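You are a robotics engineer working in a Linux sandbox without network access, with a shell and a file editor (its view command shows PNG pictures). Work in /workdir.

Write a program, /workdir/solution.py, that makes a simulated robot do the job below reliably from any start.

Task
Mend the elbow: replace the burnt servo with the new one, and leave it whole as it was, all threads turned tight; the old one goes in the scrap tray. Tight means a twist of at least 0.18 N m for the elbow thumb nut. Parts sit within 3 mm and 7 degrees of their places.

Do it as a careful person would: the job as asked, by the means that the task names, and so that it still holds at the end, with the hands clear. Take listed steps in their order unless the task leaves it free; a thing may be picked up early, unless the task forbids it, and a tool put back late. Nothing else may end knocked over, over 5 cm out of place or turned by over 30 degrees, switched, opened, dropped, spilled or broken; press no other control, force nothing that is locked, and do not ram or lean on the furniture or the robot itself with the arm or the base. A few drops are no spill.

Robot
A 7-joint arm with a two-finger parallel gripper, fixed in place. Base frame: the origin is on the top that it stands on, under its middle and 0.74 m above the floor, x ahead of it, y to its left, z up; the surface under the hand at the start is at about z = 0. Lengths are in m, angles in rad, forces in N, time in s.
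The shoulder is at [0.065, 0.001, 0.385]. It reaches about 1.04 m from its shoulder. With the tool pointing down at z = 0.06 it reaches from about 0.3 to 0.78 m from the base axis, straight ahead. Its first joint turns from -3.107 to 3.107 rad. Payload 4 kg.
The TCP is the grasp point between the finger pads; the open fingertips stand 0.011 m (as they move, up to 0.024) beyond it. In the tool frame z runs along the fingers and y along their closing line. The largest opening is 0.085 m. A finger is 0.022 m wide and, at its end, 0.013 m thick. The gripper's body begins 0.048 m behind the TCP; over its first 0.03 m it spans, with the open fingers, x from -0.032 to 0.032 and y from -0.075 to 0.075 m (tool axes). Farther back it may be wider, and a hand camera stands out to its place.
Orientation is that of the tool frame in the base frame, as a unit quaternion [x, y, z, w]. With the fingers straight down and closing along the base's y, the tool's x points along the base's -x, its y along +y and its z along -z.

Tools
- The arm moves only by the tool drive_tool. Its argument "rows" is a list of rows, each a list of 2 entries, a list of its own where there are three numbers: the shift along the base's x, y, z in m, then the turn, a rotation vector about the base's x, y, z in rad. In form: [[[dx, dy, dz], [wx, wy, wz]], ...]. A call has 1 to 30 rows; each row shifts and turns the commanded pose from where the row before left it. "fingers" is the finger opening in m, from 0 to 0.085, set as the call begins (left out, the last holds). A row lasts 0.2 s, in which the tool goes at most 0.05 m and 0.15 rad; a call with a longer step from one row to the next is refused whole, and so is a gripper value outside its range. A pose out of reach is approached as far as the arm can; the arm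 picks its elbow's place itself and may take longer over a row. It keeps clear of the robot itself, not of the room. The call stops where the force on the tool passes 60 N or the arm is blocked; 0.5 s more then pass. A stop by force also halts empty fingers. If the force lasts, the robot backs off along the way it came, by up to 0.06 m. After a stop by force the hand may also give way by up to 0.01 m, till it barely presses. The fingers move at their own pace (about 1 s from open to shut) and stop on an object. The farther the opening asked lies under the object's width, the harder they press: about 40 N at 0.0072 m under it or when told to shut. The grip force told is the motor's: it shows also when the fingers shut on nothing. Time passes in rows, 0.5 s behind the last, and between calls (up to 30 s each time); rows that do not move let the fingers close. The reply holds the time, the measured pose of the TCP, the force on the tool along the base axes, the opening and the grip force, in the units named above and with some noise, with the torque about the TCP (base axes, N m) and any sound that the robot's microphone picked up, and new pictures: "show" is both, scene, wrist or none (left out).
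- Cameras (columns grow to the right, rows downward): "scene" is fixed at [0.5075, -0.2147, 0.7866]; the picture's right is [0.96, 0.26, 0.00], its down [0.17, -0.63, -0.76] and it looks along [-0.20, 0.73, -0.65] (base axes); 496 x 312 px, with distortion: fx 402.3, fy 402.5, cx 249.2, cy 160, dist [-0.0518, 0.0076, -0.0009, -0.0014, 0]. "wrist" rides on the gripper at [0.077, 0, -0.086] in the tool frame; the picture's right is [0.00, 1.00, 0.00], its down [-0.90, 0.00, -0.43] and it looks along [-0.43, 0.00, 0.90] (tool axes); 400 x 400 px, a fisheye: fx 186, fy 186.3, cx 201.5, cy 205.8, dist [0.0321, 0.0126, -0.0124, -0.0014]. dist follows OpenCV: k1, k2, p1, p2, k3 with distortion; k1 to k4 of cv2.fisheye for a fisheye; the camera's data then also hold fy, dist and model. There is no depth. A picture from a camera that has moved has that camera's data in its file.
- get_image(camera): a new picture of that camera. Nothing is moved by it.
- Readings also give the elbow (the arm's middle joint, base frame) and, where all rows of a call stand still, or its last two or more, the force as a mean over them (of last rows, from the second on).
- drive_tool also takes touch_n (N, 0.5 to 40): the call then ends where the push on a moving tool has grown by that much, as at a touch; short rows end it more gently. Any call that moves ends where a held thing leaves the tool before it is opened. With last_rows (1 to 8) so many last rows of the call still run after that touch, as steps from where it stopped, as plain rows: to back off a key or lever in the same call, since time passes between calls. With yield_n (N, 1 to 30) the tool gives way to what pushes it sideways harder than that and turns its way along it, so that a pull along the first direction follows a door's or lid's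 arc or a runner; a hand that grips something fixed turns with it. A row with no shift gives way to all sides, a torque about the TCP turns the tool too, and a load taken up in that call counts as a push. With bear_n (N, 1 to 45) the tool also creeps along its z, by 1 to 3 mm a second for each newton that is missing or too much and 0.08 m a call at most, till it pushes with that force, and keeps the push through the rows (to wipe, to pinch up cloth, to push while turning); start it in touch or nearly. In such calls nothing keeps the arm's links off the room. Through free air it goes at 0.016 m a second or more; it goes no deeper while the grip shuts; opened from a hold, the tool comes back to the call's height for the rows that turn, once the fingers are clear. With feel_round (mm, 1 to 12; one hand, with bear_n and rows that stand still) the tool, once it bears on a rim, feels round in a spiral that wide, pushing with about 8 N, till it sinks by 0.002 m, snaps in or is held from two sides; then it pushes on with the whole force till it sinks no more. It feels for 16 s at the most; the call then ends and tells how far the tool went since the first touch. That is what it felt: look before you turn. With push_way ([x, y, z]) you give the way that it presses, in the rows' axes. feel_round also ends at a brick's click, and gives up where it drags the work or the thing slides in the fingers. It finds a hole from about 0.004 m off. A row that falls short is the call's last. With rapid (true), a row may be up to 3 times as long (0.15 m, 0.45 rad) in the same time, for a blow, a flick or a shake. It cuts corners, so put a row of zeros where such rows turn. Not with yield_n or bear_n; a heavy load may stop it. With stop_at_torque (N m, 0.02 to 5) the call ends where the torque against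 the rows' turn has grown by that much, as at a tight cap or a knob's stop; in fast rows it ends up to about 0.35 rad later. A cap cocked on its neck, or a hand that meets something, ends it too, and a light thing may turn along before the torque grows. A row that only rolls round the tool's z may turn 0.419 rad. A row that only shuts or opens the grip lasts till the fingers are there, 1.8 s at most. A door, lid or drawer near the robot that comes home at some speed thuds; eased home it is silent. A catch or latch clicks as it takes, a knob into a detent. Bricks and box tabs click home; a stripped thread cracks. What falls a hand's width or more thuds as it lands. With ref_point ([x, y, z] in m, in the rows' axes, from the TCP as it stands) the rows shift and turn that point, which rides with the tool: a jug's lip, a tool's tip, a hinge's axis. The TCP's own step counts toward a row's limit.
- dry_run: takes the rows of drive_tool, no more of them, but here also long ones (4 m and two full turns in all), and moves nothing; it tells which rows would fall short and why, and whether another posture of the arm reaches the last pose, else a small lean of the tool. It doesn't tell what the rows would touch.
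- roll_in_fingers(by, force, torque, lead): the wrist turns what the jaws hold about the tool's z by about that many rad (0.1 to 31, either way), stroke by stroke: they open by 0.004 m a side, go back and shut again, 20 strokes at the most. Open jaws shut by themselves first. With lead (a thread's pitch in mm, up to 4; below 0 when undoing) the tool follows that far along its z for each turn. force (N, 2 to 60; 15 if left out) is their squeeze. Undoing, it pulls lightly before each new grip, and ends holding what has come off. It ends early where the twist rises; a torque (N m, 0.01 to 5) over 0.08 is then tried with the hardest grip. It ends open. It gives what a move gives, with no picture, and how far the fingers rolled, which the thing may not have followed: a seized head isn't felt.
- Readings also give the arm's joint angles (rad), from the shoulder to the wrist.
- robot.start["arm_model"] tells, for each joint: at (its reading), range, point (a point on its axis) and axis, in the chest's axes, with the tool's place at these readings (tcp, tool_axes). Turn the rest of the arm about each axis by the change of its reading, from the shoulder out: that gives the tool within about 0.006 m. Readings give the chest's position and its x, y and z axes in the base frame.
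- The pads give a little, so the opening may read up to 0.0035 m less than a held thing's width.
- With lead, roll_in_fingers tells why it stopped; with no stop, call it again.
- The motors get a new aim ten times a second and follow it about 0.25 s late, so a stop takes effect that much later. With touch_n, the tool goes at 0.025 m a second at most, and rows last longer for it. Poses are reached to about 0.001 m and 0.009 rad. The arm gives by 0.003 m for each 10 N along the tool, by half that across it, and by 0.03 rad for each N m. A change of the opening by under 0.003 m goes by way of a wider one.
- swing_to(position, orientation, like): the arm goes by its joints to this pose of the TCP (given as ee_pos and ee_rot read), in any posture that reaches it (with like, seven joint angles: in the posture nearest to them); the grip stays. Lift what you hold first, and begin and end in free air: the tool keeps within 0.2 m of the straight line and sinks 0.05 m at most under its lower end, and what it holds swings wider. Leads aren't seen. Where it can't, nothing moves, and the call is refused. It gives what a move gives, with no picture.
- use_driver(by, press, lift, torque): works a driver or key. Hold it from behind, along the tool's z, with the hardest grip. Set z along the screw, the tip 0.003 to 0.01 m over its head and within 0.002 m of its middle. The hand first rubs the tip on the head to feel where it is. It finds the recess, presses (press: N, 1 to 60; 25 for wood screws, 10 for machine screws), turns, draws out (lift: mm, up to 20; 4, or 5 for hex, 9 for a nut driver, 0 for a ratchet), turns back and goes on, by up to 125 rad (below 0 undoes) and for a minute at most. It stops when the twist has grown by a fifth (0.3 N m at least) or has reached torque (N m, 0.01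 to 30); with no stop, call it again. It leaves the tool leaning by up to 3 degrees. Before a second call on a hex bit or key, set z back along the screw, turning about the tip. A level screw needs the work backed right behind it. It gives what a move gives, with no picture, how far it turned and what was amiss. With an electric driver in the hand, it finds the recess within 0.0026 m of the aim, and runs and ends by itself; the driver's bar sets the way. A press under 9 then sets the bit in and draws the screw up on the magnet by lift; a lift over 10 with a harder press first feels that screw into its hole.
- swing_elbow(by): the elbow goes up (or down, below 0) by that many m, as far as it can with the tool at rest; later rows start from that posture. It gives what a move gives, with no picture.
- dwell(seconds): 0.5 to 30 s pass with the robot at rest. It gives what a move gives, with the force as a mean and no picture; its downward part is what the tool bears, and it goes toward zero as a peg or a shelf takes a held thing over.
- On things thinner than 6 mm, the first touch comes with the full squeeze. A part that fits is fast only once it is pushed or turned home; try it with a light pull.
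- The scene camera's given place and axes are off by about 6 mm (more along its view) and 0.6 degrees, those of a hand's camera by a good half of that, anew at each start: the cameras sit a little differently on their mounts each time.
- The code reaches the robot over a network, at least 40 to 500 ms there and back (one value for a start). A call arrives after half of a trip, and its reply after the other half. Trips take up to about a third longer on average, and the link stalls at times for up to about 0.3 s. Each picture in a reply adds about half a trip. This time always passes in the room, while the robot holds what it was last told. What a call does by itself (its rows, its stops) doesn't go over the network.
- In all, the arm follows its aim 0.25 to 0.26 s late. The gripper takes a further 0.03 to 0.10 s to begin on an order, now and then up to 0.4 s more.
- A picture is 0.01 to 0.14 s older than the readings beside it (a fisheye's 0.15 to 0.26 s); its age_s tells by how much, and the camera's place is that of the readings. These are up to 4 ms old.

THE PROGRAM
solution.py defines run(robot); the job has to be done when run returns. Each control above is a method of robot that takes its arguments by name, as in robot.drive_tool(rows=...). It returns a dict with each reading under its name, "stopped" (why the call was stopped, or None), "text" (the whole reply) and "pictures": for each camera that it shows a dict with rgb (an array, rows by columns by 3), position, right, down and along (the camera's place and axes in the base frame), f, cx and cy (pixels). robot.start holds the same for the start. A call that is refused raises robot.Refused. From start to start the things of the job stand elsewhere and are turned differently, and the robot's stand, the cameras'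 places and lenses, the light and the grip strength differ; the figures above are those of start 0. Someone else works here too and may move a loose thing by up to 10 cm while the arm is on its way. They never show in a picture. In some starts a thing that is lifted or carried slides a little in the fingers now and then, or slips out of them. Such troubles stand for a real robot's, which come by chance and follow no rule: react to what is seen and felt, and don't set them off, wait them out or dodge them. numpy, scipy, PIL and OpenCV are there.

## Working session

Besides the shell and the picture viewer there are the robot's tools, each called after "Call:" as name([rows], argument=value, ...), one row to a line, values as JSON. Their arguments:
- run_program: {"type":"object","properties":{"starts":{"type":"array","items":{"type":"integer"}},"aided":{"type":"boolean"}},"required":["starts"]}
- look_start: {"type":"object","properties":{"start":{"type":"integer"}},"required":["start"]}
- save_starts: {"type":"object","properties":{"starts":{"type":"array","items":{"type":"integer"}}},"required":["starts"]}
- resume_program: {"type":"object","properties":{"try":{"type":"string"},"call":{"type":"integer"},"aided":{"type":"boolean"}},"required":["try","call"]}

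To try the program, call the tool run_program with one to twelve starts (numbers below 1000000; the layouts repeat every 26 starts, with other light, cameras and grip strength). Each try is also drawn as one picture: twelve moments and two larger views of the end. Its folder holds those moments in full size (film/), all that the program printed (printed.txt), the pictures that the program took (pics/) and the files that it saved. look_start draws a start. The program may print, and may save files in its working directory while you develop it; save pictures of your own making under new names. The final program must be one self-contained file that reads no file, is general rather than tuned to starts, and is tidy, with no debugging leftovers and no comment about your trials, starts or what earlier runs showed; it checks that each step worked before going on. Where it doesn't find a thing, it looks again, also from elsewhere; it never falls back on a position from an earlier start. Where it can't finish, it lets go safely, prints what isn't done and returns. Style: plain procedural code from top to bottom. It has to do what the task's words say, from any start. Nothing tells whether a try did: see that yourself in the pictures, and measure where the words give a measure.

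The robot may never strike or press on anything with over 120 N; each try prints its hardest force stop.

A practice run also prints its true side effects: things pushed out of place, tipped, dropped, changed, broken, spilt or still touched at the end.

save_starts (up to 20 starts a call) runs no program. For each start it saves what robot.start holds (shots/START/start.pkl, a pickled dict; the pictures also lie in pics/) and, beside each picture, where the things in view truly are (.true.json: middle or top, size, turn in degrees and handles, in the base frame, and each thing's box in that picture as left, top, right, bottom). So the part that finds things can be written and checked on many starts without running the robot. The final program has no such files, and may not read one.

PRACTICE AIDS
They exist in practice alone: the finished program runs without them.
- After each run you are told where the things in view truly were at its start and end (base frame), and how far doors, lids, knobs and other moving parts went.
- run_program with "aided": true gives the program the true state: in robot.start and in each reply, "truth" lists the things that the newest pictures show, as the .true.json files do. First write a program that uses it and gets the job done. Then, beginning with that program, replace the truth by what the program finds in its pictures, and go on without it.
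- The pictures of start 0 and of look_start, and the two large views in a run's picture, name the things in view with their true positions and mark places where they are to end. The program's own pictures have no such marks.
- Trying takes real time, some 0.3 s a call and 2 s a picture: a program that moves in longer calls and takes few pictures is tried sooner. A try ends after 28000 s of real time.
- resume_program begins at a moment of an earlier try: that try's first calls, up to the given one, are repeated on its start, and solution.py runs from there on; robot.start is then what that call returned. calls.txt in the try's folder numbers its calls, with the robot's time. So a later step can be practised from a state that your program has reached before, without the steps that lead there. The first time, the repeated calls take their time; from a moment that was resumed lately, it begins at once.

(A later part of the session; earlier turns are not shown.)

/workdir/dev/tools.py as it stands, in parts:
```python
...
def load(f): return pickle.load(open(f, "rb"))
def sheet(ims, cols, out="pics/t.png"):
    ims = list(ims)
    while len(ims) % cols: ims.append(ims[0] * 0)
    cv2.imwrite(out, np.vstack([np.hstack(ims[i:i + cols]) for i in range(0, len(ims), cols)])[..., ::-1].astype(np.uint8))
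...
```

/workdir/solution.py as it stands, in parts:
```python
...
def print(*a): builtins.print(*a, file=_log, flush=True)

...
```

```bash
cd /workdir && cat dev/tools.py dev/tmpview.py dev/base.py && cat dev/survey.py
```

```text
import pickle, glob, json, os, sys, time
np.set_printoptions(suppress=True, linewidth=200)
def load(f): return pickle.load(open(f, "rb"))
def sheet(ims, cols, out="pics/t.png"):
    ims = list(ims)
    while len(ims) % cols: ims.append(ims[0] * 0)
    cv2.imwrite(out, np.vstack([np.hstack(ims[i:i + cols]) for i in range(0, len(ims), cols)])[..., ::-1].astype(np.uint8))
def overlay(view, things, centre, half=45, size=400, others=(), mount=None, draw=True):
    k = size / (2 * half)
    c = project(view, np.array(centre, float), mount)
    M = np.array([[k, 0, -(c[0] - half) * k], [0, k, -(c[1] - half) * k]])
    im = cv2.warpAffine(view.lens["rgb"], M, (size, size), flags=cv2.INTER_CUBIC)
    for shape, pose in things if draw else []:
        P = apply(pose, edges_of(shape)[0])
        P = P[~hidden(P, camera_pose(view, mount)[:3, 3], [*things, *others, *view.hand])]
        for u in project(view, P, mount):
            u = (u - c + half) * k
            cv2.circle(im, (int(u[0] * 16), int(u[1] * 16)), 14, (0, 255, 0), -1, cv2.LINE_AA, 4)
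    return im
def ortho(view, T, z, xr, yr, res, grid=0.005):
    X, Y = np.meshgrid(np.arange(xr[0], xr[1], res), np.arange(yr[1], yr[0], -res))
    uv = project(view, apply(T, np.stack([X, Y, X * 0 + z], -1))).astype(np.float32)
    im = cv2.remap(view.lens["rgb"], uv[..., 0], uv[..., 1], cv2.INTER_CUBIC)
    if grid:
        for x in np.arange(np.ceil(xr[0] / grid) * grid, xr[1], grid):
            for y in np.arange(np.ceil(yr[0] / grid) * grid, yr[1], grid):
                big = abs(x / grid / 4 - round(x / grid / 4)) < 1e-6 and abs(y / grid / 4 - round(y / grid / 4)) < 1e-6
                cv2.circle(im, (int(round((x - xr[0]) / res)), int(round((yr[1] - y) / res))), 2 if big else 1, (0, 0, 255) if big else (0, 200, 0), -1)
    return im
def make_view(r, mount=np.zeros(6)):
    lens = r["pictures"]["wrist"]
    given = np.eye(4); given[:3] = np.array([lens["right"], lens["down"], lens["along"], lens["position"]]).T
    Y, X = np.mgrid[:400, :400]
    clear = (np.hypot(X - 200, Y - 200) < 200) & ~((Y > 235) & (abs(X - 200) > 0.0 + 55 * r["gripper_width"] / 0.085)) & (Y < 325)
    return SimpleNamespace(lens=lens, given=given, mount=mount, rgb=cv2.GaussianBlur(lens["rgb"].astype(np.float32), (0, 0), 0.6), clear=clear.astype(np.float32), hand=[])
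import numpy as np, cv2, pickle, time
np.set_printoptions(suppress=True, linewidth=200)
from scipy.spatial.transform import Rotation as Rot

def pose(r):
    return np.array(r["ee_pos"], float), Rot.from_quat(r["ee_rot"])

def down(yaw):
    return Rot.from_euler("z", yaw) * Rot.from_quat([0, 1, 0, 0])

class S: pass

def sync(r):
    S.r = r
    S.p, S.R = pose(r)
    return r

def wrap(a):
    return (a + np.pi) % (2 * np.pi) - np.pi

def yaw_of(R):
    y = R.apply([0, 1, 0])
    return np.arctan2(-y[0], y[1])

def go(robot, p, R=None, step=0.045, **kw):
    R = S.R if R is None else R
    p = np.asarray(p, float)
    d = p - S.p
    y0, y1 = yaw_of(S.R), yaw_of(R)
    dphi = wrap(np.arctan2(p[1], p[0] - 0.06) - np.arctan2(S.p[1], S.p[0] - 0.06))
    q = S.r["joint angles"][6] - dphi
    dy = wrap(y1 - y0)
    if abs(q + dy) > np.pi: dy = wrap(q + dy) - q
    t0, t1 = (S.R * down(y0).inv()).as_rotvec(), (R * down(y1).inv()).as_rotvec()
    n = max(1, int(np.ceil(max(np.linalg.norm(d) / step, (abs(dy) + np.linalg.norm(t1 - t0)) / 0.14))))
    Rs = [Rot.from_rotvec(t0 + (t1 - t0) * i / n) * down(y0 + dy * i / n) for i in range(n + 1)]
    rows = [[(d / n).tolist(), (Rs[i + 1] * Rs[i].inv()).as_rotvec().tolist()] for i in range(n)]
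    while rows:
        S.r = robot.drive_tool(rows=rows[:30], **kw)
        rows = rows[30:]
        if "leant" in S.r["text"] or "sound" in S.r["text"] or "heard" in S.r["text"]: print("NOTE", brief(S.r), extra(S.r))
        if S.r["stopped"]:
            if "touch_n" not in kw or "as was asked" not in S.r["stopped"]: print("STOP", brief(S.r), S.r["stopped"], extra(S.r))
            return sync(S.r)
    S.p, S.R = p, R
    pm, Rm = pose(S.r)
    if "bear_n" not in kw and (np.linalg.norm(pm - p) > 0.01 or (Rm * R.inv()).magnitude() > 0.06):
        print("FELL SHORT", np.round(p * 1000), brief(S.r), extra(S.r)); sync(S.r)
    return S.r

def snap(robot, name, cam="wrist"):
    S.r = robot.drive_tool(rows=[[[0, 0, 0], [0, 0, 0]]], show=cam)
    pickle.dump(S.r, open(name + ".pkl", "wb"))
    return S.r

def brief(r):
    p, R = pose(r)
    e = (R * Rot.from_quat([0, 1, 0, 0]).inv()).as_euler("xyz", degrees=True)
    return "t%.0f p%s e%s F%s T%s w%.1f g%.0f %s" % (r["t"], np.round(p * 1000, 1), np.round(e, 1), r["contact_force"], r["wrist_torque"], r["gripper_width"] * 1000, r["grip_force"], (r["stopped"] or "")[:60])

def extra(r):
    skip = ("t:", "ee_", "contact_f", "wrist_t", "gripper_w", "grip_f", "joint a", "elbow:", "chest", "joints allow", "stopped", "stops so")
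    return " | ".join(l for l in r["text"].split("\n") if not l.startswith(skip))

def grip(robot, w):
    S.r = robot.drive_tool(rows=[[[0, 0, 0], [0, 0, 0]]], fingers=w)
    return S.r

def tr(r, name):
    return [(t.get("centre"), t["yaw"], t.get("tilt")) for t in r.get("truth", []) if name in t["name"]]

Z = np.array([0, 0, 1.0])
def W(x, y, z=0):
    c, s = np.cos(S.th), np.sin(S.th)
    return np.array([S.o[0] + c * x - s * y, S.o[1] + s * x + c * y, z])
def A(p):
    c, s = np.cos(S.th), np.sin(S.th); d = np.array(p[:2]) - S.o
    return np.array([c * d[0] + s * d[1], -s * d[0] + c * d[1]])
def look(robot, tag):
    S.k += 1
    r = snap(robot, "%03d_%s" % (S.k, tag))
    for t in r["truth"]:
        if "nut" not in t["name"]: S.T[t["name"]] = t
    return r
def find(r, name, near):
    c = [t for t in r["truth"] if name in t["name"] and "centre" in t]
    if not c: return None
    return min(c, key=lambda t: np.linalg.norm(np.array(t["centre"]) - near))
def inhand(robot, name, tag):
    r = look(robot, "held_" + name.split()[0] + "_" + tag)
    p, R = pose(r)
    t = find(r, name, p)
    if t is None: print("  hand", name, tag, "not seen", brief(r)); return None
    rel = R.inv().apply(np.array(t["centre"]) - p)
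    print("  hand", name, tag, "t%.0f" % r["t"], np.round(rel * 1000, 1), "yaw", round(np.degrees(wrap(np.radians(t["yaw"]) - yaw_of(R)))), "tilt", t["tilt"], "w", r["gripper_width"])
    return t
def over(robot, p, yaw, z=0.17, **kw):
    if S.p[2] < z - 0.001: go(robot, [*S.p[:2], z])
    go(robot, [*p[:2], S.p[2]], down(yaw), **kw)
    if S.p[2] > z + 0.001: go(robot, [*p[:2], z])

PARTS = {  # grip offset along part x, hand yaw from part yaw, tcp z over part's centre, open, half size
    "nut": (0, np.pi / 2, 0.019, 0.044, (0.014, 0.014), 0.1015),
    "bridge": (0, np.pi / 2, 0.021, 0.042, (0.013, 0.063), 0.089),
    "forearm": (-0.015, np.pi, 0.013, 0.046, (0.083, 0.018), 0.083),
    "horn": (0, np.pi / 2, 0.016, 0.044, (0.014, 0.014), 0.069),
    "burnt": (0, np.pi / 2, 0.02, 0.062, (0.023, 0.012), 0.044),
    "new": (0, np.pi / 2, 0.02, 0.062, (0.023, 0.012), 0.044)}

def spot(half, off=0):
    best = None
    for x in np.arange(-0.3, 0.45, 0.01):
        for y in np.arange(-0.14, 0.2, 0.01):
            if abs(y) < 0.07 + half[1] + 0.03 and -0.17 - half[0] - 0.03 < x < 0.15 + half[0] + 0.03: continue
            p = W(x + off, y)
            r = np.hypot(p[0] - 0.06, p[1])
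            if not 0.33 < r < 0.67: continue
            if any(abs(x - a) < half[0] + h[0] + 0.04 and abs(y - b) < half[1] + h[1] + 0.04 for a, b, h in S.obs): continue
            c = np.hypot(x, y) + (0.1 if y > 0 else 0)
            if best is None or c < best[0]: best = (c, x, y)
    S.obs.append((best[1], best[2], half))
    return W(best[1], best[2])

def grasp(robot, name, c, yaw):
    off, hy, dz, w, half, _ = PARTS[name]
    p = np.array(c) + [off * np.cos(yaw), off * np.sin(yaw), dz]
    go(robot, p + 0.03 * Z, down(yaw + hy), fingers=w)
    go(robot, p, step=0.003, touch_n=4)
    if S.r["stopped"]: print("  early touch", name, np.round(p * 1000), brief(S.r))

def lift(robot, name):
    grip(robot, 0)
    inhand(robot, name, "grip")
    go(robot, S.p + 0.025 * Z, step=0.005)
    go(robot, [*S.p[:2], 0.17])
    inhand(robot, name, "up")

def park(robot, name, p, yaw, z0=0):
    off, hy, dz, w, half, zc = PARTS[name]
    zc = {"nut": 0.0075, "bridge": 0.005, "forearm": 0.012, "horn": 0.01, "burnt": 0.022}[name] + z0
    q = np.array([p[0] + off * np.cos(yaw), p[1] + off * np.sin(yaw), zc + dz])
    over(robot, q, yaw + hy)
    go(robot, q + 0.02 * Z)
    inhand(robot, name, "low")
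    go(robot, q - 0.006 * Z, step=0.002, touch_n=3)
    grip(robot, w)
    go(robot, S.p + 0.05 * Z)
    r = look(robot, "put_" + name)
    t = find(r, name, q)
    print("put", name, np.round(q * 1000), t and (t["centre"], t["yaw"], t["tilt"]))
    return np.array(t["centre"]) if t else q

def fetch(robot, name, c, yaw):
    off, hy, dz, w, half, _ = PARTS[name]
    for i in range(4):
        over(robot, c, yaw + hy, fingers=0.07)
        t = find(look(robot, "far_" + name), name, c)
        go(robot, [*c[:2], c[2] + dz + 0.06])
        t2 = find(look(robot, "near_" + name), name, c)
        if t2 is None: print("LOST", name); return False
        d = np.linalg.norm(np.array(t2["centre"]) - c)
        if d > 0.004: print("MOVED", name, c, t and t["centre"], t2["centre"], t2["yaw"], t2["tilt"])
        c = np.array(t2["centre"])
        if name != "nut": yaw = np.radians(t2["yaw"])
        if d < 0.01: break
    grasp(robot, name, c, yaw)
    lift(robot, name)
    return True

def seat(robot, name, x, y, above):
    off, hy, dz, w, half, zc = PARTS[name]
    c = W(x, y, zc)
    q = W(x + off, y, zc + dz)
    over(robot, q, S.th + hy)
    go(robot, q + (above + 0.012) * Z)
    t = inhand(robot, name, "above")
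    if t is None or S.r["gripper_width"] < 0.01: return False
    d = pose(S.r)[0] - np.array(t["centre"])
    q = c + d
    yaw = S.th + hy if name == "nut" else yaw_of(pose(S.r)[1]) + S.th - np.radians(t["yaw"])
    go(robot, q + above * Z, down(yaw))
    go(robot, q - 0.003 * Z, step=0.001, touch_n=4)
    zt = q[2] + (0.0058 if name == "nut" else 0)
    print("seat", name, "%.1f" % ((S.p[2] - zt) * 1000), brief(S.r))
    if S.p[2] > zt + 0.0025:
        sync(robot.drive_tool(rows=[[[0, 0, 0], [0, 0, 0]]] * 3, bear_n=8, feel_round=3))
        print("FEEL", name, "%.1f" % ((S.p[2] - zt) * 1000), brief(S.r), extra(S.r))
        go(robot, [*S.p[:2], q[2] - 0.003], step=0.001, touch_n=4)
    inhand(robot, name, "in")
    if name != "nut":
        grip(robot, w)
        go(robot, [*S.p[:2], 0.15])
        t = find(look(robot, "done_" + name), name, c)
        print("done", name, t and (np.round((np.array(t["centre"]) - c) * 1000), t["yaw"] - round(np.degrees(S.th)), t["tilt"]))
    return True

def run(robot):
    sync(robot.start); S.k = 0
    S.T = {t["name"]: t for t in robot.start["truth"]}
    b = S.T["bearing bridge"]; S.o = np.array(b["centre"][:2]); S.th = np.radians(b["yaw"])
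    go(robot, [*S.p[:2], 0.36])
    rad = S.o - [0.06, 0]; far = np.linalg.norm(rad); phi = np.arctan2(rad[1], rad[0])
    go(robot, [0.06 + min(far, 0.62) * np.cos(phi), min(far, 0.62) * np.sin(phi), 0.34], down(phi - np.pi / 2))
    look(robot, "high")
    go(robot, S.p, down(phi - np.pi)); look(robot, "high")
    go(robot, S.p, down(phi - 1.5 * np.pi)); look(robot, "high")
    for k, z in [(-1.5, .15), (-1, .2), (-0.5, .15)]:
        p = np.array([0.06 + min(far, 0.69) * np.cos(phi), min(far, 0.69) * np.sin(phi), z])
        go(robot, p, down(phi + k * np.pi)); look(robot, "cal")
    S.obs = [(*A(S.T["new servo"]["centre"]), (0.03, 0.03)), (*A(S.T["scrap"]["top"]), (0.08, 0.08))]
    if "elbow leaflet" in S.T:
        l = A(S.T["elbow leaflet"]["centre"]); S.obs.append((l[0], l[1], (0.22, 0.13)))
    S.obs.append((0.47, -0.1, (0.06, 0.08)))
    at = {}
    fs = spot((0.083, 0.018)); bs = spot((0.063, 0.013))
    for s in (-1, 1):
        c = W(0, 0.05 * s, 0.1015)
        over(robot, c, phi - np.pi, fingers=0.044)
        go(robot, c + 0.04 * Z); go(robot, c + 0.0195 * Z, step=0.003, touch_n=4)
        for i in range(5):
            sync(robot.roll_in_fingers(by=-31, force=25, torque=0.6, lead=-1))
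            print("undo", brief(S.r), extra(S.r), S.r["elbow"])
            if S.r["gripper_width"] < 0.03: break
        lift(robot, "nut")
        at[s] = park(robot, "nut", spot((0.014, 0.014)), S.th)
    for name, x, p, dyaw in [("bridge", 0, bs, np.pi / 2), ("forearm", 0.065, fs, 0), ("horn", 0, None, 0), ("burnt", -0.011, 0, 0)]:
        c = W(x, 0, PARTS[name][5])
        over(robot, c, S.th + PARTS[name][1], 0.15, fingers=PARTS[name][3])
        look(robot, "top_" + name)
        grasp(robot, name, c, S.th)
        lift(robot, name)
        if name == "burnt":
            t = np.array(S.T["scrap"]["top"]); d = t[:2] - [0.06, 0]; r = np.linalg.norm(d); u = d / r
            lean = np.arcsin(np.clip((r - 0.70) / 0.31, 0, 1))
            R = Rot.from_rotvec(np.cross([*u, 0], Z) * lean) * down(np.arctan2(u[1], u[0]) - np.pi)
            go(robot, [*(t[:2] - 0.06 * u * (lean > 0)), 0.17], R); look(robot, "tray")
            go(robot, [*t[:2], 0.08], R)
            inhand(robot, name, "low")
            go(robot, [*t[:2], 0.035], R, step=0.002, touch_n=3)
            grip(robot, 0.062); go(robot, S.p - R.apply([0, 0, 0.07]))
            print("tray lean", lean, tr(look(robot, "put_burnt"), "burnt"))
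            go(robot, [*(t[:2] - 0.06 * u * (lean > 0)), 0.17], R)
            go(robot, W(0.1, 0, 0.17), down(S.th + np.pi / 2))
        else:
            at[name] = park(robot, name, spot((0.014, 0.014)) if p is None else p, S.th + dyaw)
    t = S.T["new servo"]
    for name, c, yaw, x, y, above in [("new", np.array(t["centre"]), np.radians(t["yaw"]), -0.011, 0, 0.022), ("horn", at["horn"], S.th, 0, 0, 0.012), ("forearm", at["forearm"], S.th, 0.065, 0, 0.014),
                                      ("bridge", at["bridge"], S.th + np.pi / 2, 0, 0, 0.024), ("nut", at[-1], S.th, 0, -0.05, 0.016), ("nut", at[1], S.th, 0, 0.05, 0.016)]:
        if not (fetch(robot, name, c, yaw) and seat(robot, name, x, y, above)): return
        if name == "nut":
            for i in range(5):
                sync(robot.roll_in_fingers(by=31, force=15, torque=0.3, lead=1))
                print("do", brief(S.r), extra(S.r), S.r["elbow"])
                if "rose" in S.r["text"]: break
    go(robot, S.p + 0.06 * Z); look(robot, "end")
```

View /workdir/start0/pics/000_scene.png

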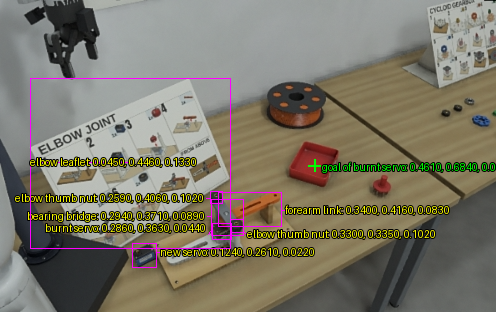

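```bash
cd /workdir && ls runs runs/012_start5 runs/013_start8 && cat > /tmp/a.py <<'E'
exec(open('dev/p1_model.py').read());exec(open('dev/p2_see.py').read());exec(open('dev/tools.py').read())
ims=[]
for s in range(0,20):
    r=load(f'shots/{s}/start.pkl'); ims.append(r['pictures']['scene']['rgb'])
print(set(i.shape for i in ims))
sheet([cv2.resize(i,(496,312)) for i in ims],4)
r=load('shots/0/start.pkl')
print({k:(v if k!='rgb' else v.shape) for k,v in r['pictures']['scene'].items()})
print({k:(v if k!='rgb' else v.shape) for k,v in r['pictures']['wrist'].items()})
print(r.keys())
print(open(glob.glob('shots/0/pics/*scene*true.json')[0]).read()[:3000])
E
python3 /tmp/a.py
```

```text
runs:
002_start1
004_start6
005_start6
006_start6
007_start6
008_start6
009_start6
010_start6
011_start6
012_start0
012_start14
012_start15
012_start17
012_start2
012_start5
013_start11
013_start13
013_start16
013_start18
013_start21
013_start24
013_start26
013_start8

runs/012_start5:
001_high.pkl
002_high.pkl
003_high.pkl
004_cal.pkl
005_cal.pkl
006_cal.pkl
007_held_nut_grip.pkl
008_held_nut_up.pkl
009_held_nut_low.pkl
010_put_nut.pkl
011_held_nut_grip.pkl
012_held_nut_up.pkl
013_held_nut_low.pkl
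014_put_nut.pkl
015_top_bridge.pkl
016_held_bridge_grip.pkl
017_held_bridge_up.pkl
018_held_bridge_low.pkl
019_put_bridge.pkl
020_top_forearm.pkl
021_held_forearm_grip.pkl
022_held_forearm_up.pkl
023_held_forearm_low.pkl
024_put_forearm.pkl
025_top_horn.pkl
026_held_horn_grip.pkl
027_held_horn_up.pkl
028_held_horn_low.pkl
029_put_horn.pkl
030_top_burnt.pkl
031_held_burnt_grip.pkl
032_held_burnt_up.pkl
033_tray.pkl
034_held_burnt_low.pkl
035_put_burnt.pkl
036_far_new.pkl
037_near_new.pkl
038_held_new_grip.pkl
039_held_new_up.pkl
040_held_new_above.pkl
041_held_new_in.pkl
042_done_new.pkl
043_far_horn.pkl
044_near_horn.pkl
045_held_horn_grip.pkl
046_held_horn_up.pkl
047_held_horn_above.pkl
048_held_horn_in.pkl
049_done_horn.pkl
050_far_forearm.pkl
051_near_forearm.pkl
052_held_forearm_grip.pkl
053_held_forearm_up.pkl
054_held_forearm_above.pkl
055_held_forearm_in.pkl
056_done_forearm.pkl
057_far_bridge.pkl
058_near_bridge.pkl
059_held_bridge_grip.pkl
060_held_bridge_up.pkl
061_held_bridge_above.pkl
062_held_bridge_in.pkl
063_done_bridge.pkl
064_far_nut.pkl
065_near_nut.pkl
066_held_nut_grip.pkl
067_held_nut_up.pkl
068_held_nut_above.pkl
069_held_nut_in.pkl
070_far_nut.pkl
071_near_nut.pkl
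072_held_nut_grip.pkl
073_held_nut_up.pkl
074_held_nut_above.pkl
075_held_nut_in.pkl
076_end.pkl
calls.txt
film
film.png
pics
printed.txt
solution.py

runs/013_start8:
001_high.pkl
002_high.pkl
003_high.pkl
004_cal.pkl
005_cal.pkl
006_cal.pkl
007_far_new.pkl
008_near_new.pkl
009_held_new_grip.pkl
010_held_new_up.pkl
011_held_new_above.pkl
012_held_new_low.pkl
013_put_new.pkl
014_far_new.pkl
015_near_new.pkl
016_held_new_grip.pkl
017_held_new_up.pkl
018_held_new_above.pkl
019_held_new_low.pkl
020_put_new.pkl
calls.txt
film
film.png
log.txt
pics
printed.txt
solution.py
{(312, 496, 3)}
{'position': array([ 0.5075, -0.2147,  0.7866]), 'right': array([0.9648, 0.2628, 0.    ]), 'down': array([ 0.1719, -0.6312, -0.7563]), 'along': array([-0.1988,  0.7297, -0.6542]), 'f': 402.3, 'cx': 249.2, 'cy': 160.0, 'fy': 402.5, 'dist': array([-0.0518,  0.0076, -0.0009, -0.0014,  0.    ]), 'model': 'radial', 'age_s': 0.053, 'rgb': (312, 496, 3)}
{'position': array([-0.1272,  0.4575,  0.4728]), 'right': array([0.0007, 1.    , 0.0004]), 'down': array([ 0.9025, -0.0008,  0.4307]), 'along': array([ 0.4307,  0.0001, -0.9025]), 'f': 186.0, 'cx': 201.5, 'cy': 205.8, 'fy': 186.3, 'dist': array([ 0.0321,  0.0126, -0.0124, -0.0014]), 'model': 'fisheye', 'age_s': 0.205, 'rgb': (400, 400, 3)}
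dict_keys(['stopped', 'text', 't', 'ee_pos', 'ee_rot', 'contact_force', 'wrist_torque', 'gripper_width', 'grip_force', 'joint angles', 'elbow', 'chest position', 'chest axes', 'pictures', 'arm_model'])
{"time_s": 0.0, "things": [{"name": "new servo", "centre": [0.124, 0.261, 0.022], "size": [0.045, 0.024, 0.044], "yaw": -131.0, "tilt": 0, "foot_top_z": [0.0, 0.044], "box": [132, 243, 156, 267]}, {"name": "forearm link", "centre": [0.34, 0.416, 0.083], "size": [0.166, 0.036, 0.024], "yaw": 45.0, "tilt": 0, "foot_top_z": [0.071, 0.095], "box": [218, 192, 281, 226]}, {"name": "bearing bridge", "centre": [0.294, 0.371, 0.089], "size": [0.026, 0.126, 0.01], "yaw": 45.0, "tilt": 0, "foot_top_z": [0.084, 0.094], "box": [211, 199, 243, 235]}, {"name": "elbow thumb nut", "centre": [0.33, 0.335, 0.102], "size": [0.028, 0.028, 0.015], "yaw": 45.0, "tilt": 0, "foot_top_z": [0.094, 0.109], "box": [230, 219, 243, 232]}, {"name": "elbow thumb nut", "centre": [0.259, 0.406, 0.102], "size": [0.028, 0.028, 0.015], "yaw": 45.0, "tilt": 0, "foot_top_z": [0.094, 0.109], "box": [210, 191, 222, 203]}, {"name": "burnt servo", "centre": [0.286, 0.363, 0.044], "size": [0.045, 0.024, 0.044], "yaw": 45.0, "tilt": 0, "foot_top_z": [0.022, 0.066], "box": [212, 223, 231, 239]}, {"name": "scrap", "top": [0.461, 0.684, 0.004], "size": [0.134, 0.104], "yaw": 80.0}, {"name": "elbow leaflet", "centre": [0.045, 0.446, 0.133], "size": [0.42, 0.193, 0.265], "yaw": 58.0, "tilt": 0, "foot_top_z": [0.0, 0.265], "box": [30, 78, 230, 248]}]}
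```

View /workdir/pics/t.png

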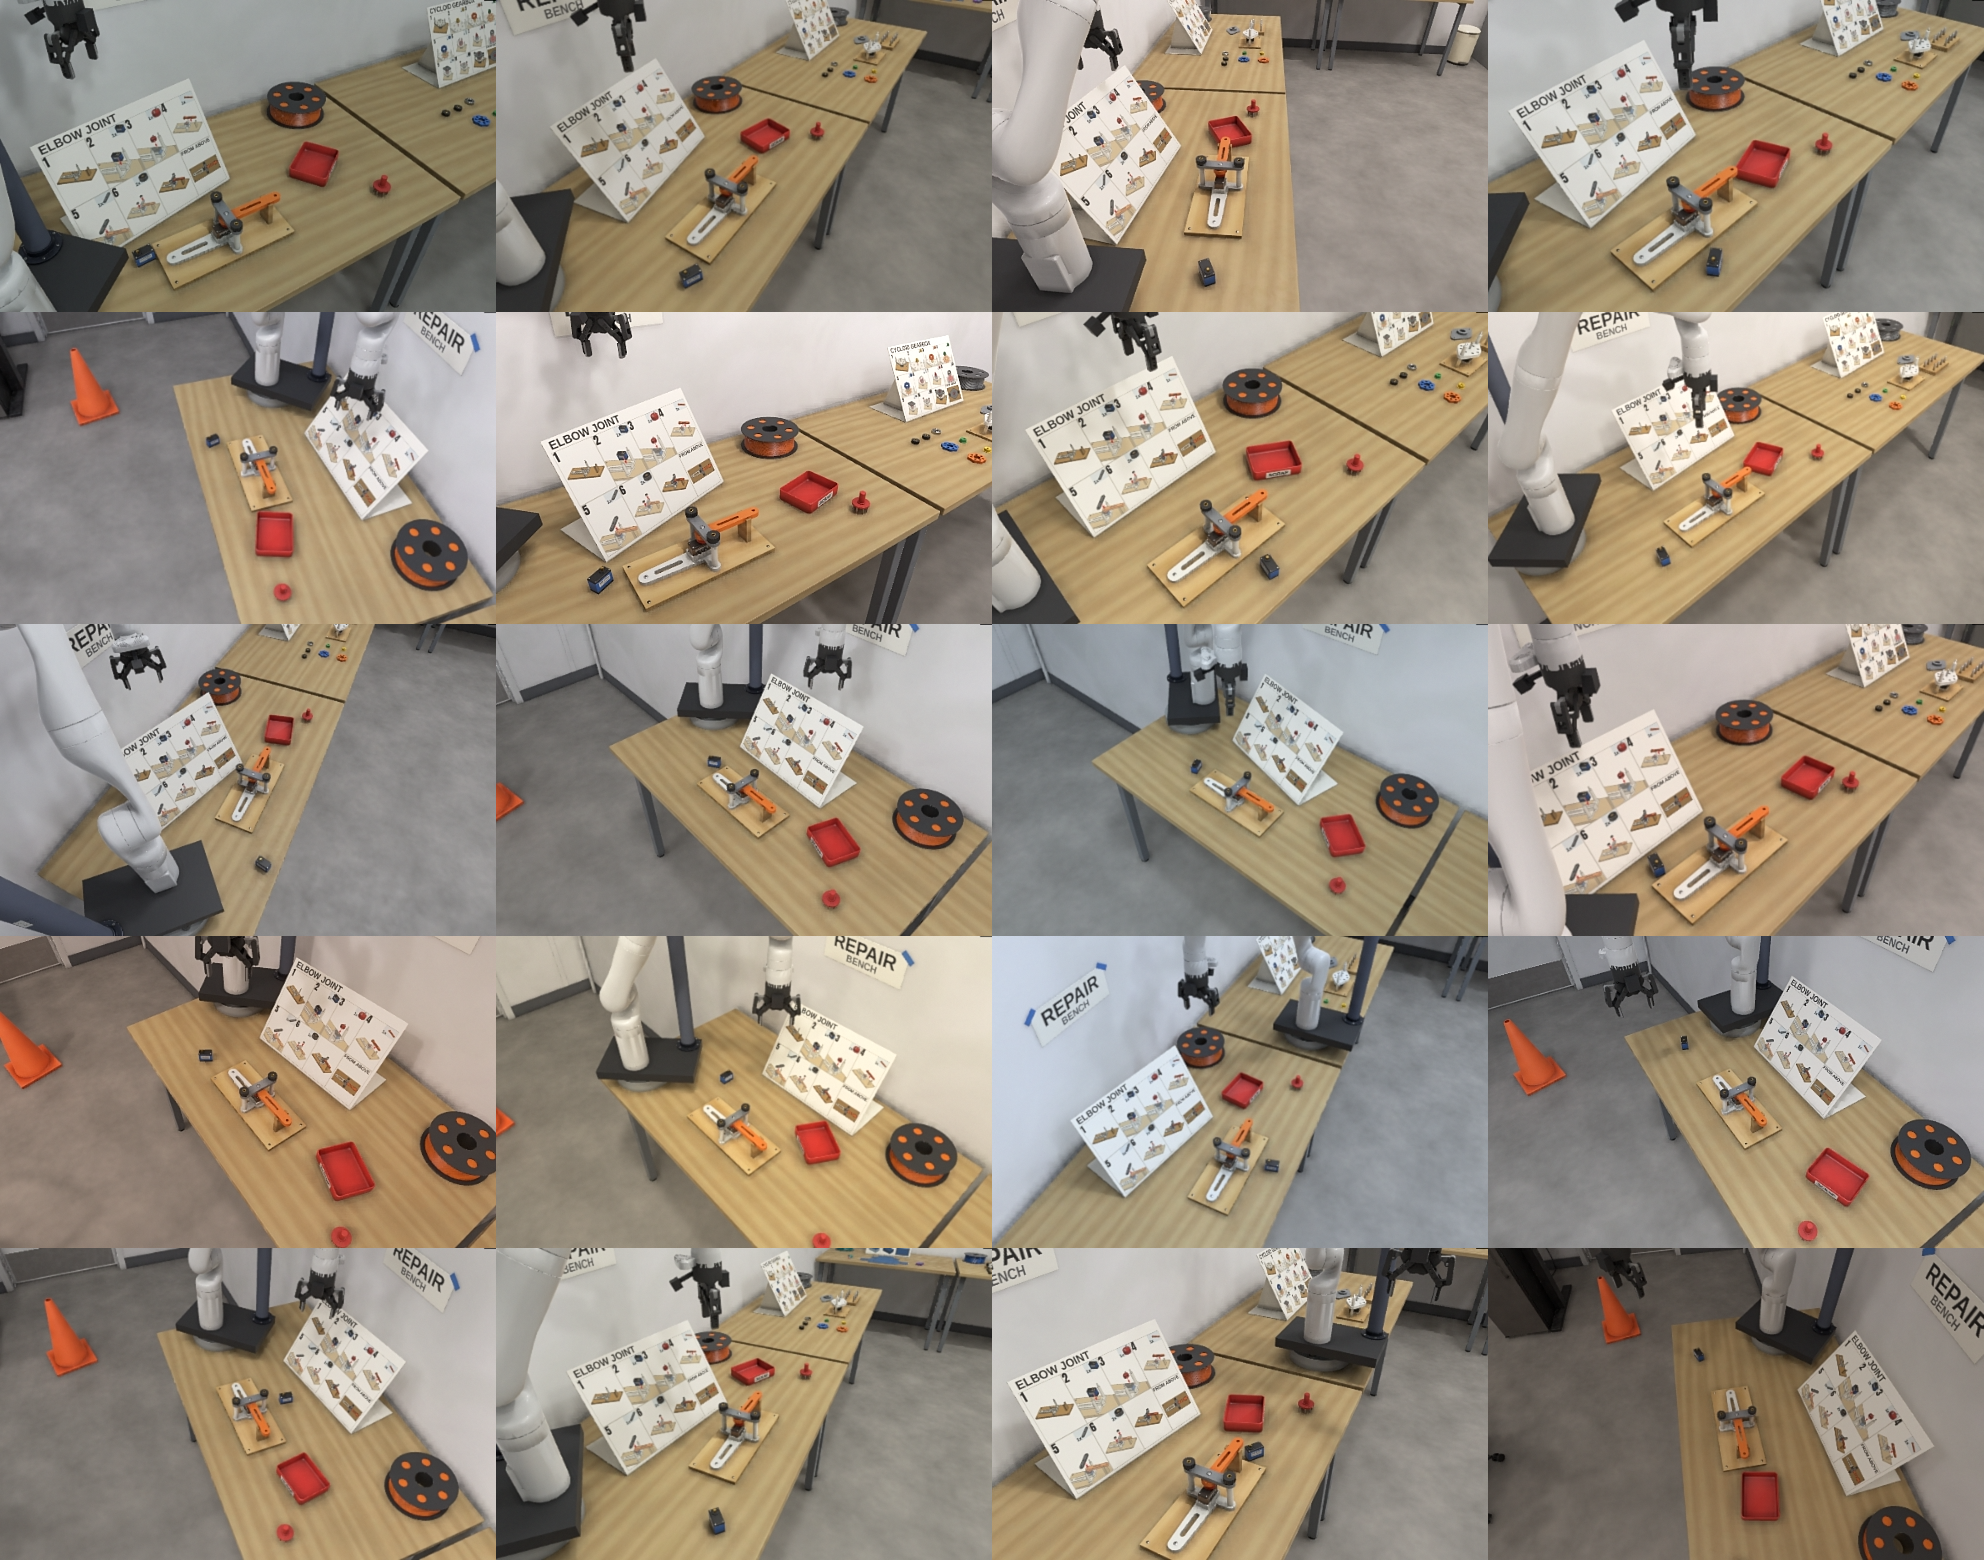

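```bash
cd /workdir && cat > /tmp/a.py <<'E'
exec(open('dev/p1_model.py').read());exec(open('dev/p2_see.py').read());exec(open('dev/tools.py').read())
fs=sorted(glob.glob('runs/012_start5/*.pkl'))
pick=[0,1,3,4,7,9,14,16,21,26,29,35,36,39,41,43,46,50,53,57,60,64,67,75]
ims=[]
for i in pick:
    im=load(fs[i])['pictures']['wrist']['rgb'].copy()
    cv2.putText(im,os.path.basename(fs[i])[:-4],(5,15),0,0.5,(255,255,0),1)
    ims.append(cv2.resize(im,(330,330),interpolation=cv2.INTER_AREA))
sheet(ims,6)
E
python3 /tmp/a.py
```

```text
(no output)
```

View /workdir/pics/t.png

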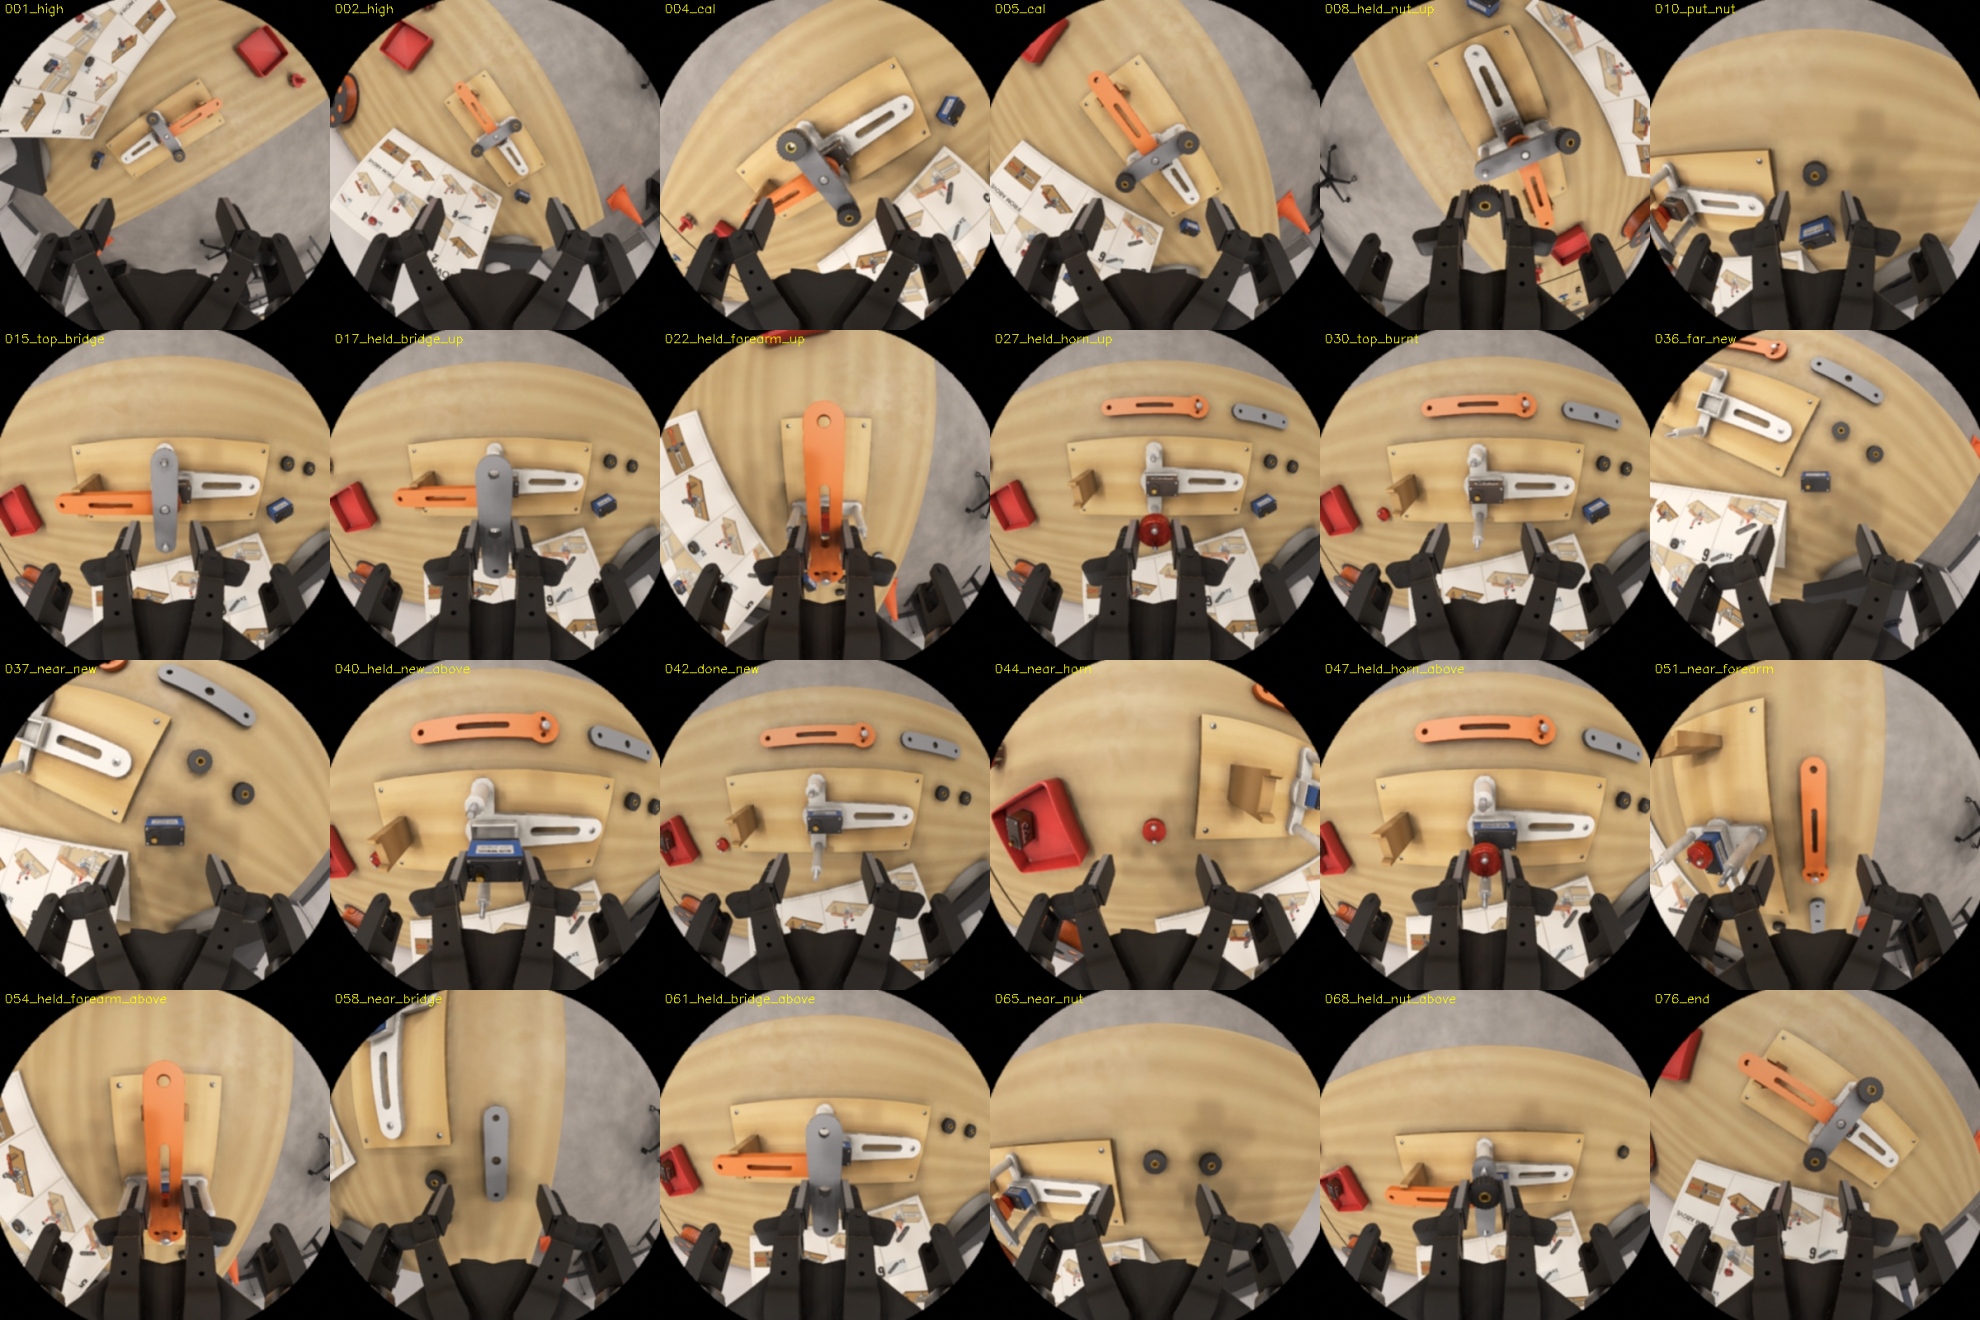

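```bash
cd /workdir && cat dev/dims.py | head -80; cat > /tmp/a.py <<'E'
exec(open('dev/p1_model.py').read());exec(open('dev/p2_see.py').read());exec(open('dev/tools.py').read())
ims=[]
for n in [85,60,45,36,28,0]:
    r=load(f'runs/007_start6/f{n}.pkl'); ims.append(cv2.resize((255*(r['pictures']['wrist']['rgb']/255.)**0.6).astype(np.uint8)[200:400],(800,400),interpolation=cv2.INTER_CUBIC)); print(r['gripper_width'])
sheet(ims,2)
E
python3 /tmp/a.py; python3 -c "
import numpy as np; print(np.load('/workdir/dev/m6b.npy'))"
```

```text
for f in ['p1_model','p2_see','tools','tmpview']: exec(open(f'dev/{f}.py').read())
D0=dict(bx0=-170,bx1=150,by=70,bz=12, ux=-140,ur=16,ur2=22,uz=22,s0=-114,s1=-60,sr=6,cr=12,px0=-37.5,px1=15.5,py=16,pz=36,qx0=-34,qx1=12,qy=12.5,pr=7,str=3,stz=101,
 rx0=101,rx1=114,ry=20,ry0=15,rz=79,
 sx0=-33.5,sx1=11.5,sy=12,sz=59,shr=3,shz=66, hr=14,hpy=9,hpr=2.3,hz=71,
 fr=18,fw=13,fx=135,fz=83,f0=40.5,f1=91,fsr=3.5,fhx=136,fhr=4,fpr=3,fpy=9,pvr=4.5,
 gr=13,ghr=4,gcr=5.5,nr=13.8,nb=4.7,nh=3.2,scx0=-160,scx1=140,scy=60,scr=3.5)
def build(d):
    d=SimpleNamespace(**d)
    F=[solid(block(d.bx0,d.bx1,-d.by,d.by),0,d.bz),solid([(d.ux,0,d.ur),(0,0,d.ur2)],d.bz,d.uz),solid([(d.s0,0,d.sr),(d.s1,0,d.sr)],d.uz,d.uz),
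       solid([(0,-50,d.cr),(0,50,d.cr)],d.bz,d.uz),solid(block(d.px0,d.px1,-d.py,d.py),22,d.pz),solid(block(d.qx0,d.qx1,-d.qy,d.qy),d.pz,d.pz),solid(block(d.rx0,d.rx1,-d.ry,d.ry),12,71,rims='')]
    for s in(-1,1): F+=[solid(disc(d.pr,0,50*s),22,84),solid(disc(d.str,0,50*s),84,d.stz),solid(block(d.rx0,d.rx1,*sorted([s*d.ry0,s*d.ry])),71,d.rz),solid(disc(d.scr,d.scx0,s*d.scy),d.bz,d.bz),solid(disc(d.scr,d.scx1,s*d.scy),d.bz,d.bz)]
    sv=[solid(block(d.sx0,d.sx1,-d.sy,d.sy),22,d.sz),solid(disc(d.shr),d.sz,d.shz)]
    ho=[solid(disc(d.hr),59,d.hz)]+[solid(disc(d.hpr,0,s*d.hpy),71,79) for s in(-1,1)]
    fo=[solid(disc(d.fr),71,d.fz),solid([(0,0,d.fw),(d.fx,0,d.fw)],71,d.fz),solid([(d.f0,0,d.fsr),(d.f1,0,d.fsr)],d.fz,d.fz),solid(disc(d.fhr,d.fhx),d.fz,d.fz),solid(disc(d.pvr),83,95)]+[solid(disc(d.fpr,0,s*d.fpy),d.fz,d.fz) for s in(-1,1)]
    br=[solid([(0,-50,d.gr),(0,50,d.gr)],84,94),solid(disc(d.gcr),94,94)]+[solid(disc(d.ghr,0,50*s),94,94) for s in(-1,1)]
    nu=[x for s in(-1,1) for x in [solid(disc(d.nr,0,50*s),94,109),solid(disc(d.nb,0,50*s),109,109),solid(disc(d.nh,0,50*s),109,109)]]
    return [F,F+sv,F+sv+ho,F+sv+ho+fo,F+sv+ho+fo+br,F+sv+ho+fo+br+nu]
x=np.load('dev/m6.npy')
views=[(st,make_view(load(f'runs/009_start6/v_{n}{k}.pkl'))) for st,n in enumerate(['pocket','servo','horn','fore','bridge']) for k in range(4)]+[(5,make_view(load(f'runs/007_start6/b{k}.pkl'))) for k in range(8)]
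keys=list(D0); X=np.r_[x[:3]*1000,x[3:6]*1000,0.47e3+x[6]*1000,-146+x[7]*1000,0,[D0[k] for k in keys]]; X0=X.copy()
def st(X): return X[:6]/1000, frame(X[6]/1000,X[7]/1000,0,X[8]/1000), build(dict(zip(keys,X[9:])))
for radius in (3,2,2,1.5,1.5,1.5):
    m,E,B=st(X); M=[]
    for s,v in views:
        P,T=edges_of(B[s]); W=apply(E,P)
        seen=(sample(v.clear,project(v,W,m))>0.99)&~hidden(W,camera_pose(v,m)[:3,3],[(B[s],E)])
        # drop rims lying inside another solid's top face
        for q in B[s]:
            if q.z1>q.z0: seen&=~((np.min(q.reach-P[:,:2]@NORMALS.T,1)>0.0008)&(abs(P[:,2]-q.z1)<1e-6)&np.concatenate([np.full(len(o.outline),o.z1>o.z0) for o in B[s] if o.rims]))
        M.append((s,v,seen,*match_edges(v,W[seen],T[seen]@E[:3,:3].T,m,radius)))
    def res(X):
        m,E,B=st(X); Ps=[apply(E,edges_of(b)[0]) for b in B]
        return np.concatenate([np.sum((project(v,Ps[s][seen],m)-t)*a,1) for s,v,seen,t,a,c in M])
    e=res(X); J=[]
    for d in np.eye(len(X)):
        try: J.append((res(X+1e-4*d)-e)/1e-4)
        except IndexError: J.append((e-res(X-1e-4*d))/1e-4)
    J=np.array(J).T; c=np.concatenate([a[5] for a in M]); d=np.zeros(len(X)); L=0.05
    for _ in range(8):
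        w=np.minimum(c/25,1)**2/(1+((e+J@d)/(0.25*radius))**2)
        H=J.T*w@J+L*np.eye(len(X)); d=-np.linalg.solve(H,J.T*w@e+L*(X-X0))
    X+=d+1e-3*np.random.rand(len(X))
print(np.round(X[:9],2), np.median(abs(e)))
print({k:round(float(v),1) for k,v in zip(keys,X[9:])})
np.save('dev/m6b.npy',X)
m,E,B=st(X)
sheet([overlay(views[i][1],[(B[views[i][0]],E)],E[:3,3]+[0,0,0.06],half=80,size=520,mount=m) for i in (1,4,9,14,19,22)],3)
0.0852
0.0603
0.0453
0.0364
0.0283
0.0
[   1.29363018   -0.71044486    5.68446119   -0.58044061   -1.14917247
   -4.25811169  469.53419691 -145.55174685    1.91232493 -169.59256074
  149.65551612   69.69695186   11.67839912 -140.09950094   15.94935025
   22.06179166   21.64687322 -114.75629938  -60.22417684    5.77390606
   12.02871357  -37.23775027   12.74396436   13.30059465   35.7210397
  -34.3419988    12.6984334    13.2633188     6.9759813     1.90425306
  102.55717713  103.09408278  116.33498088   20.03199682   16.01087838
   79.54220577  -33.4217256    11.97589918   12.36444049   55.56182198
    2.68542249   66.19798498   14.11677342    8.48730527    1.67140878
   70.72697913   17.90433739   12.96441509  135.09023648   82.90094309
   40.22990393   89.90352116    3.46171997  135.28029917    3.63153224
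    2.67401432    9.2447658     3.56660537   12.90127232    4.09741197
    5.9508517    13.63767868    4.83432388    2.94015148 -158.69526861
  138.27952095   58.20233291    3.52893382]
```

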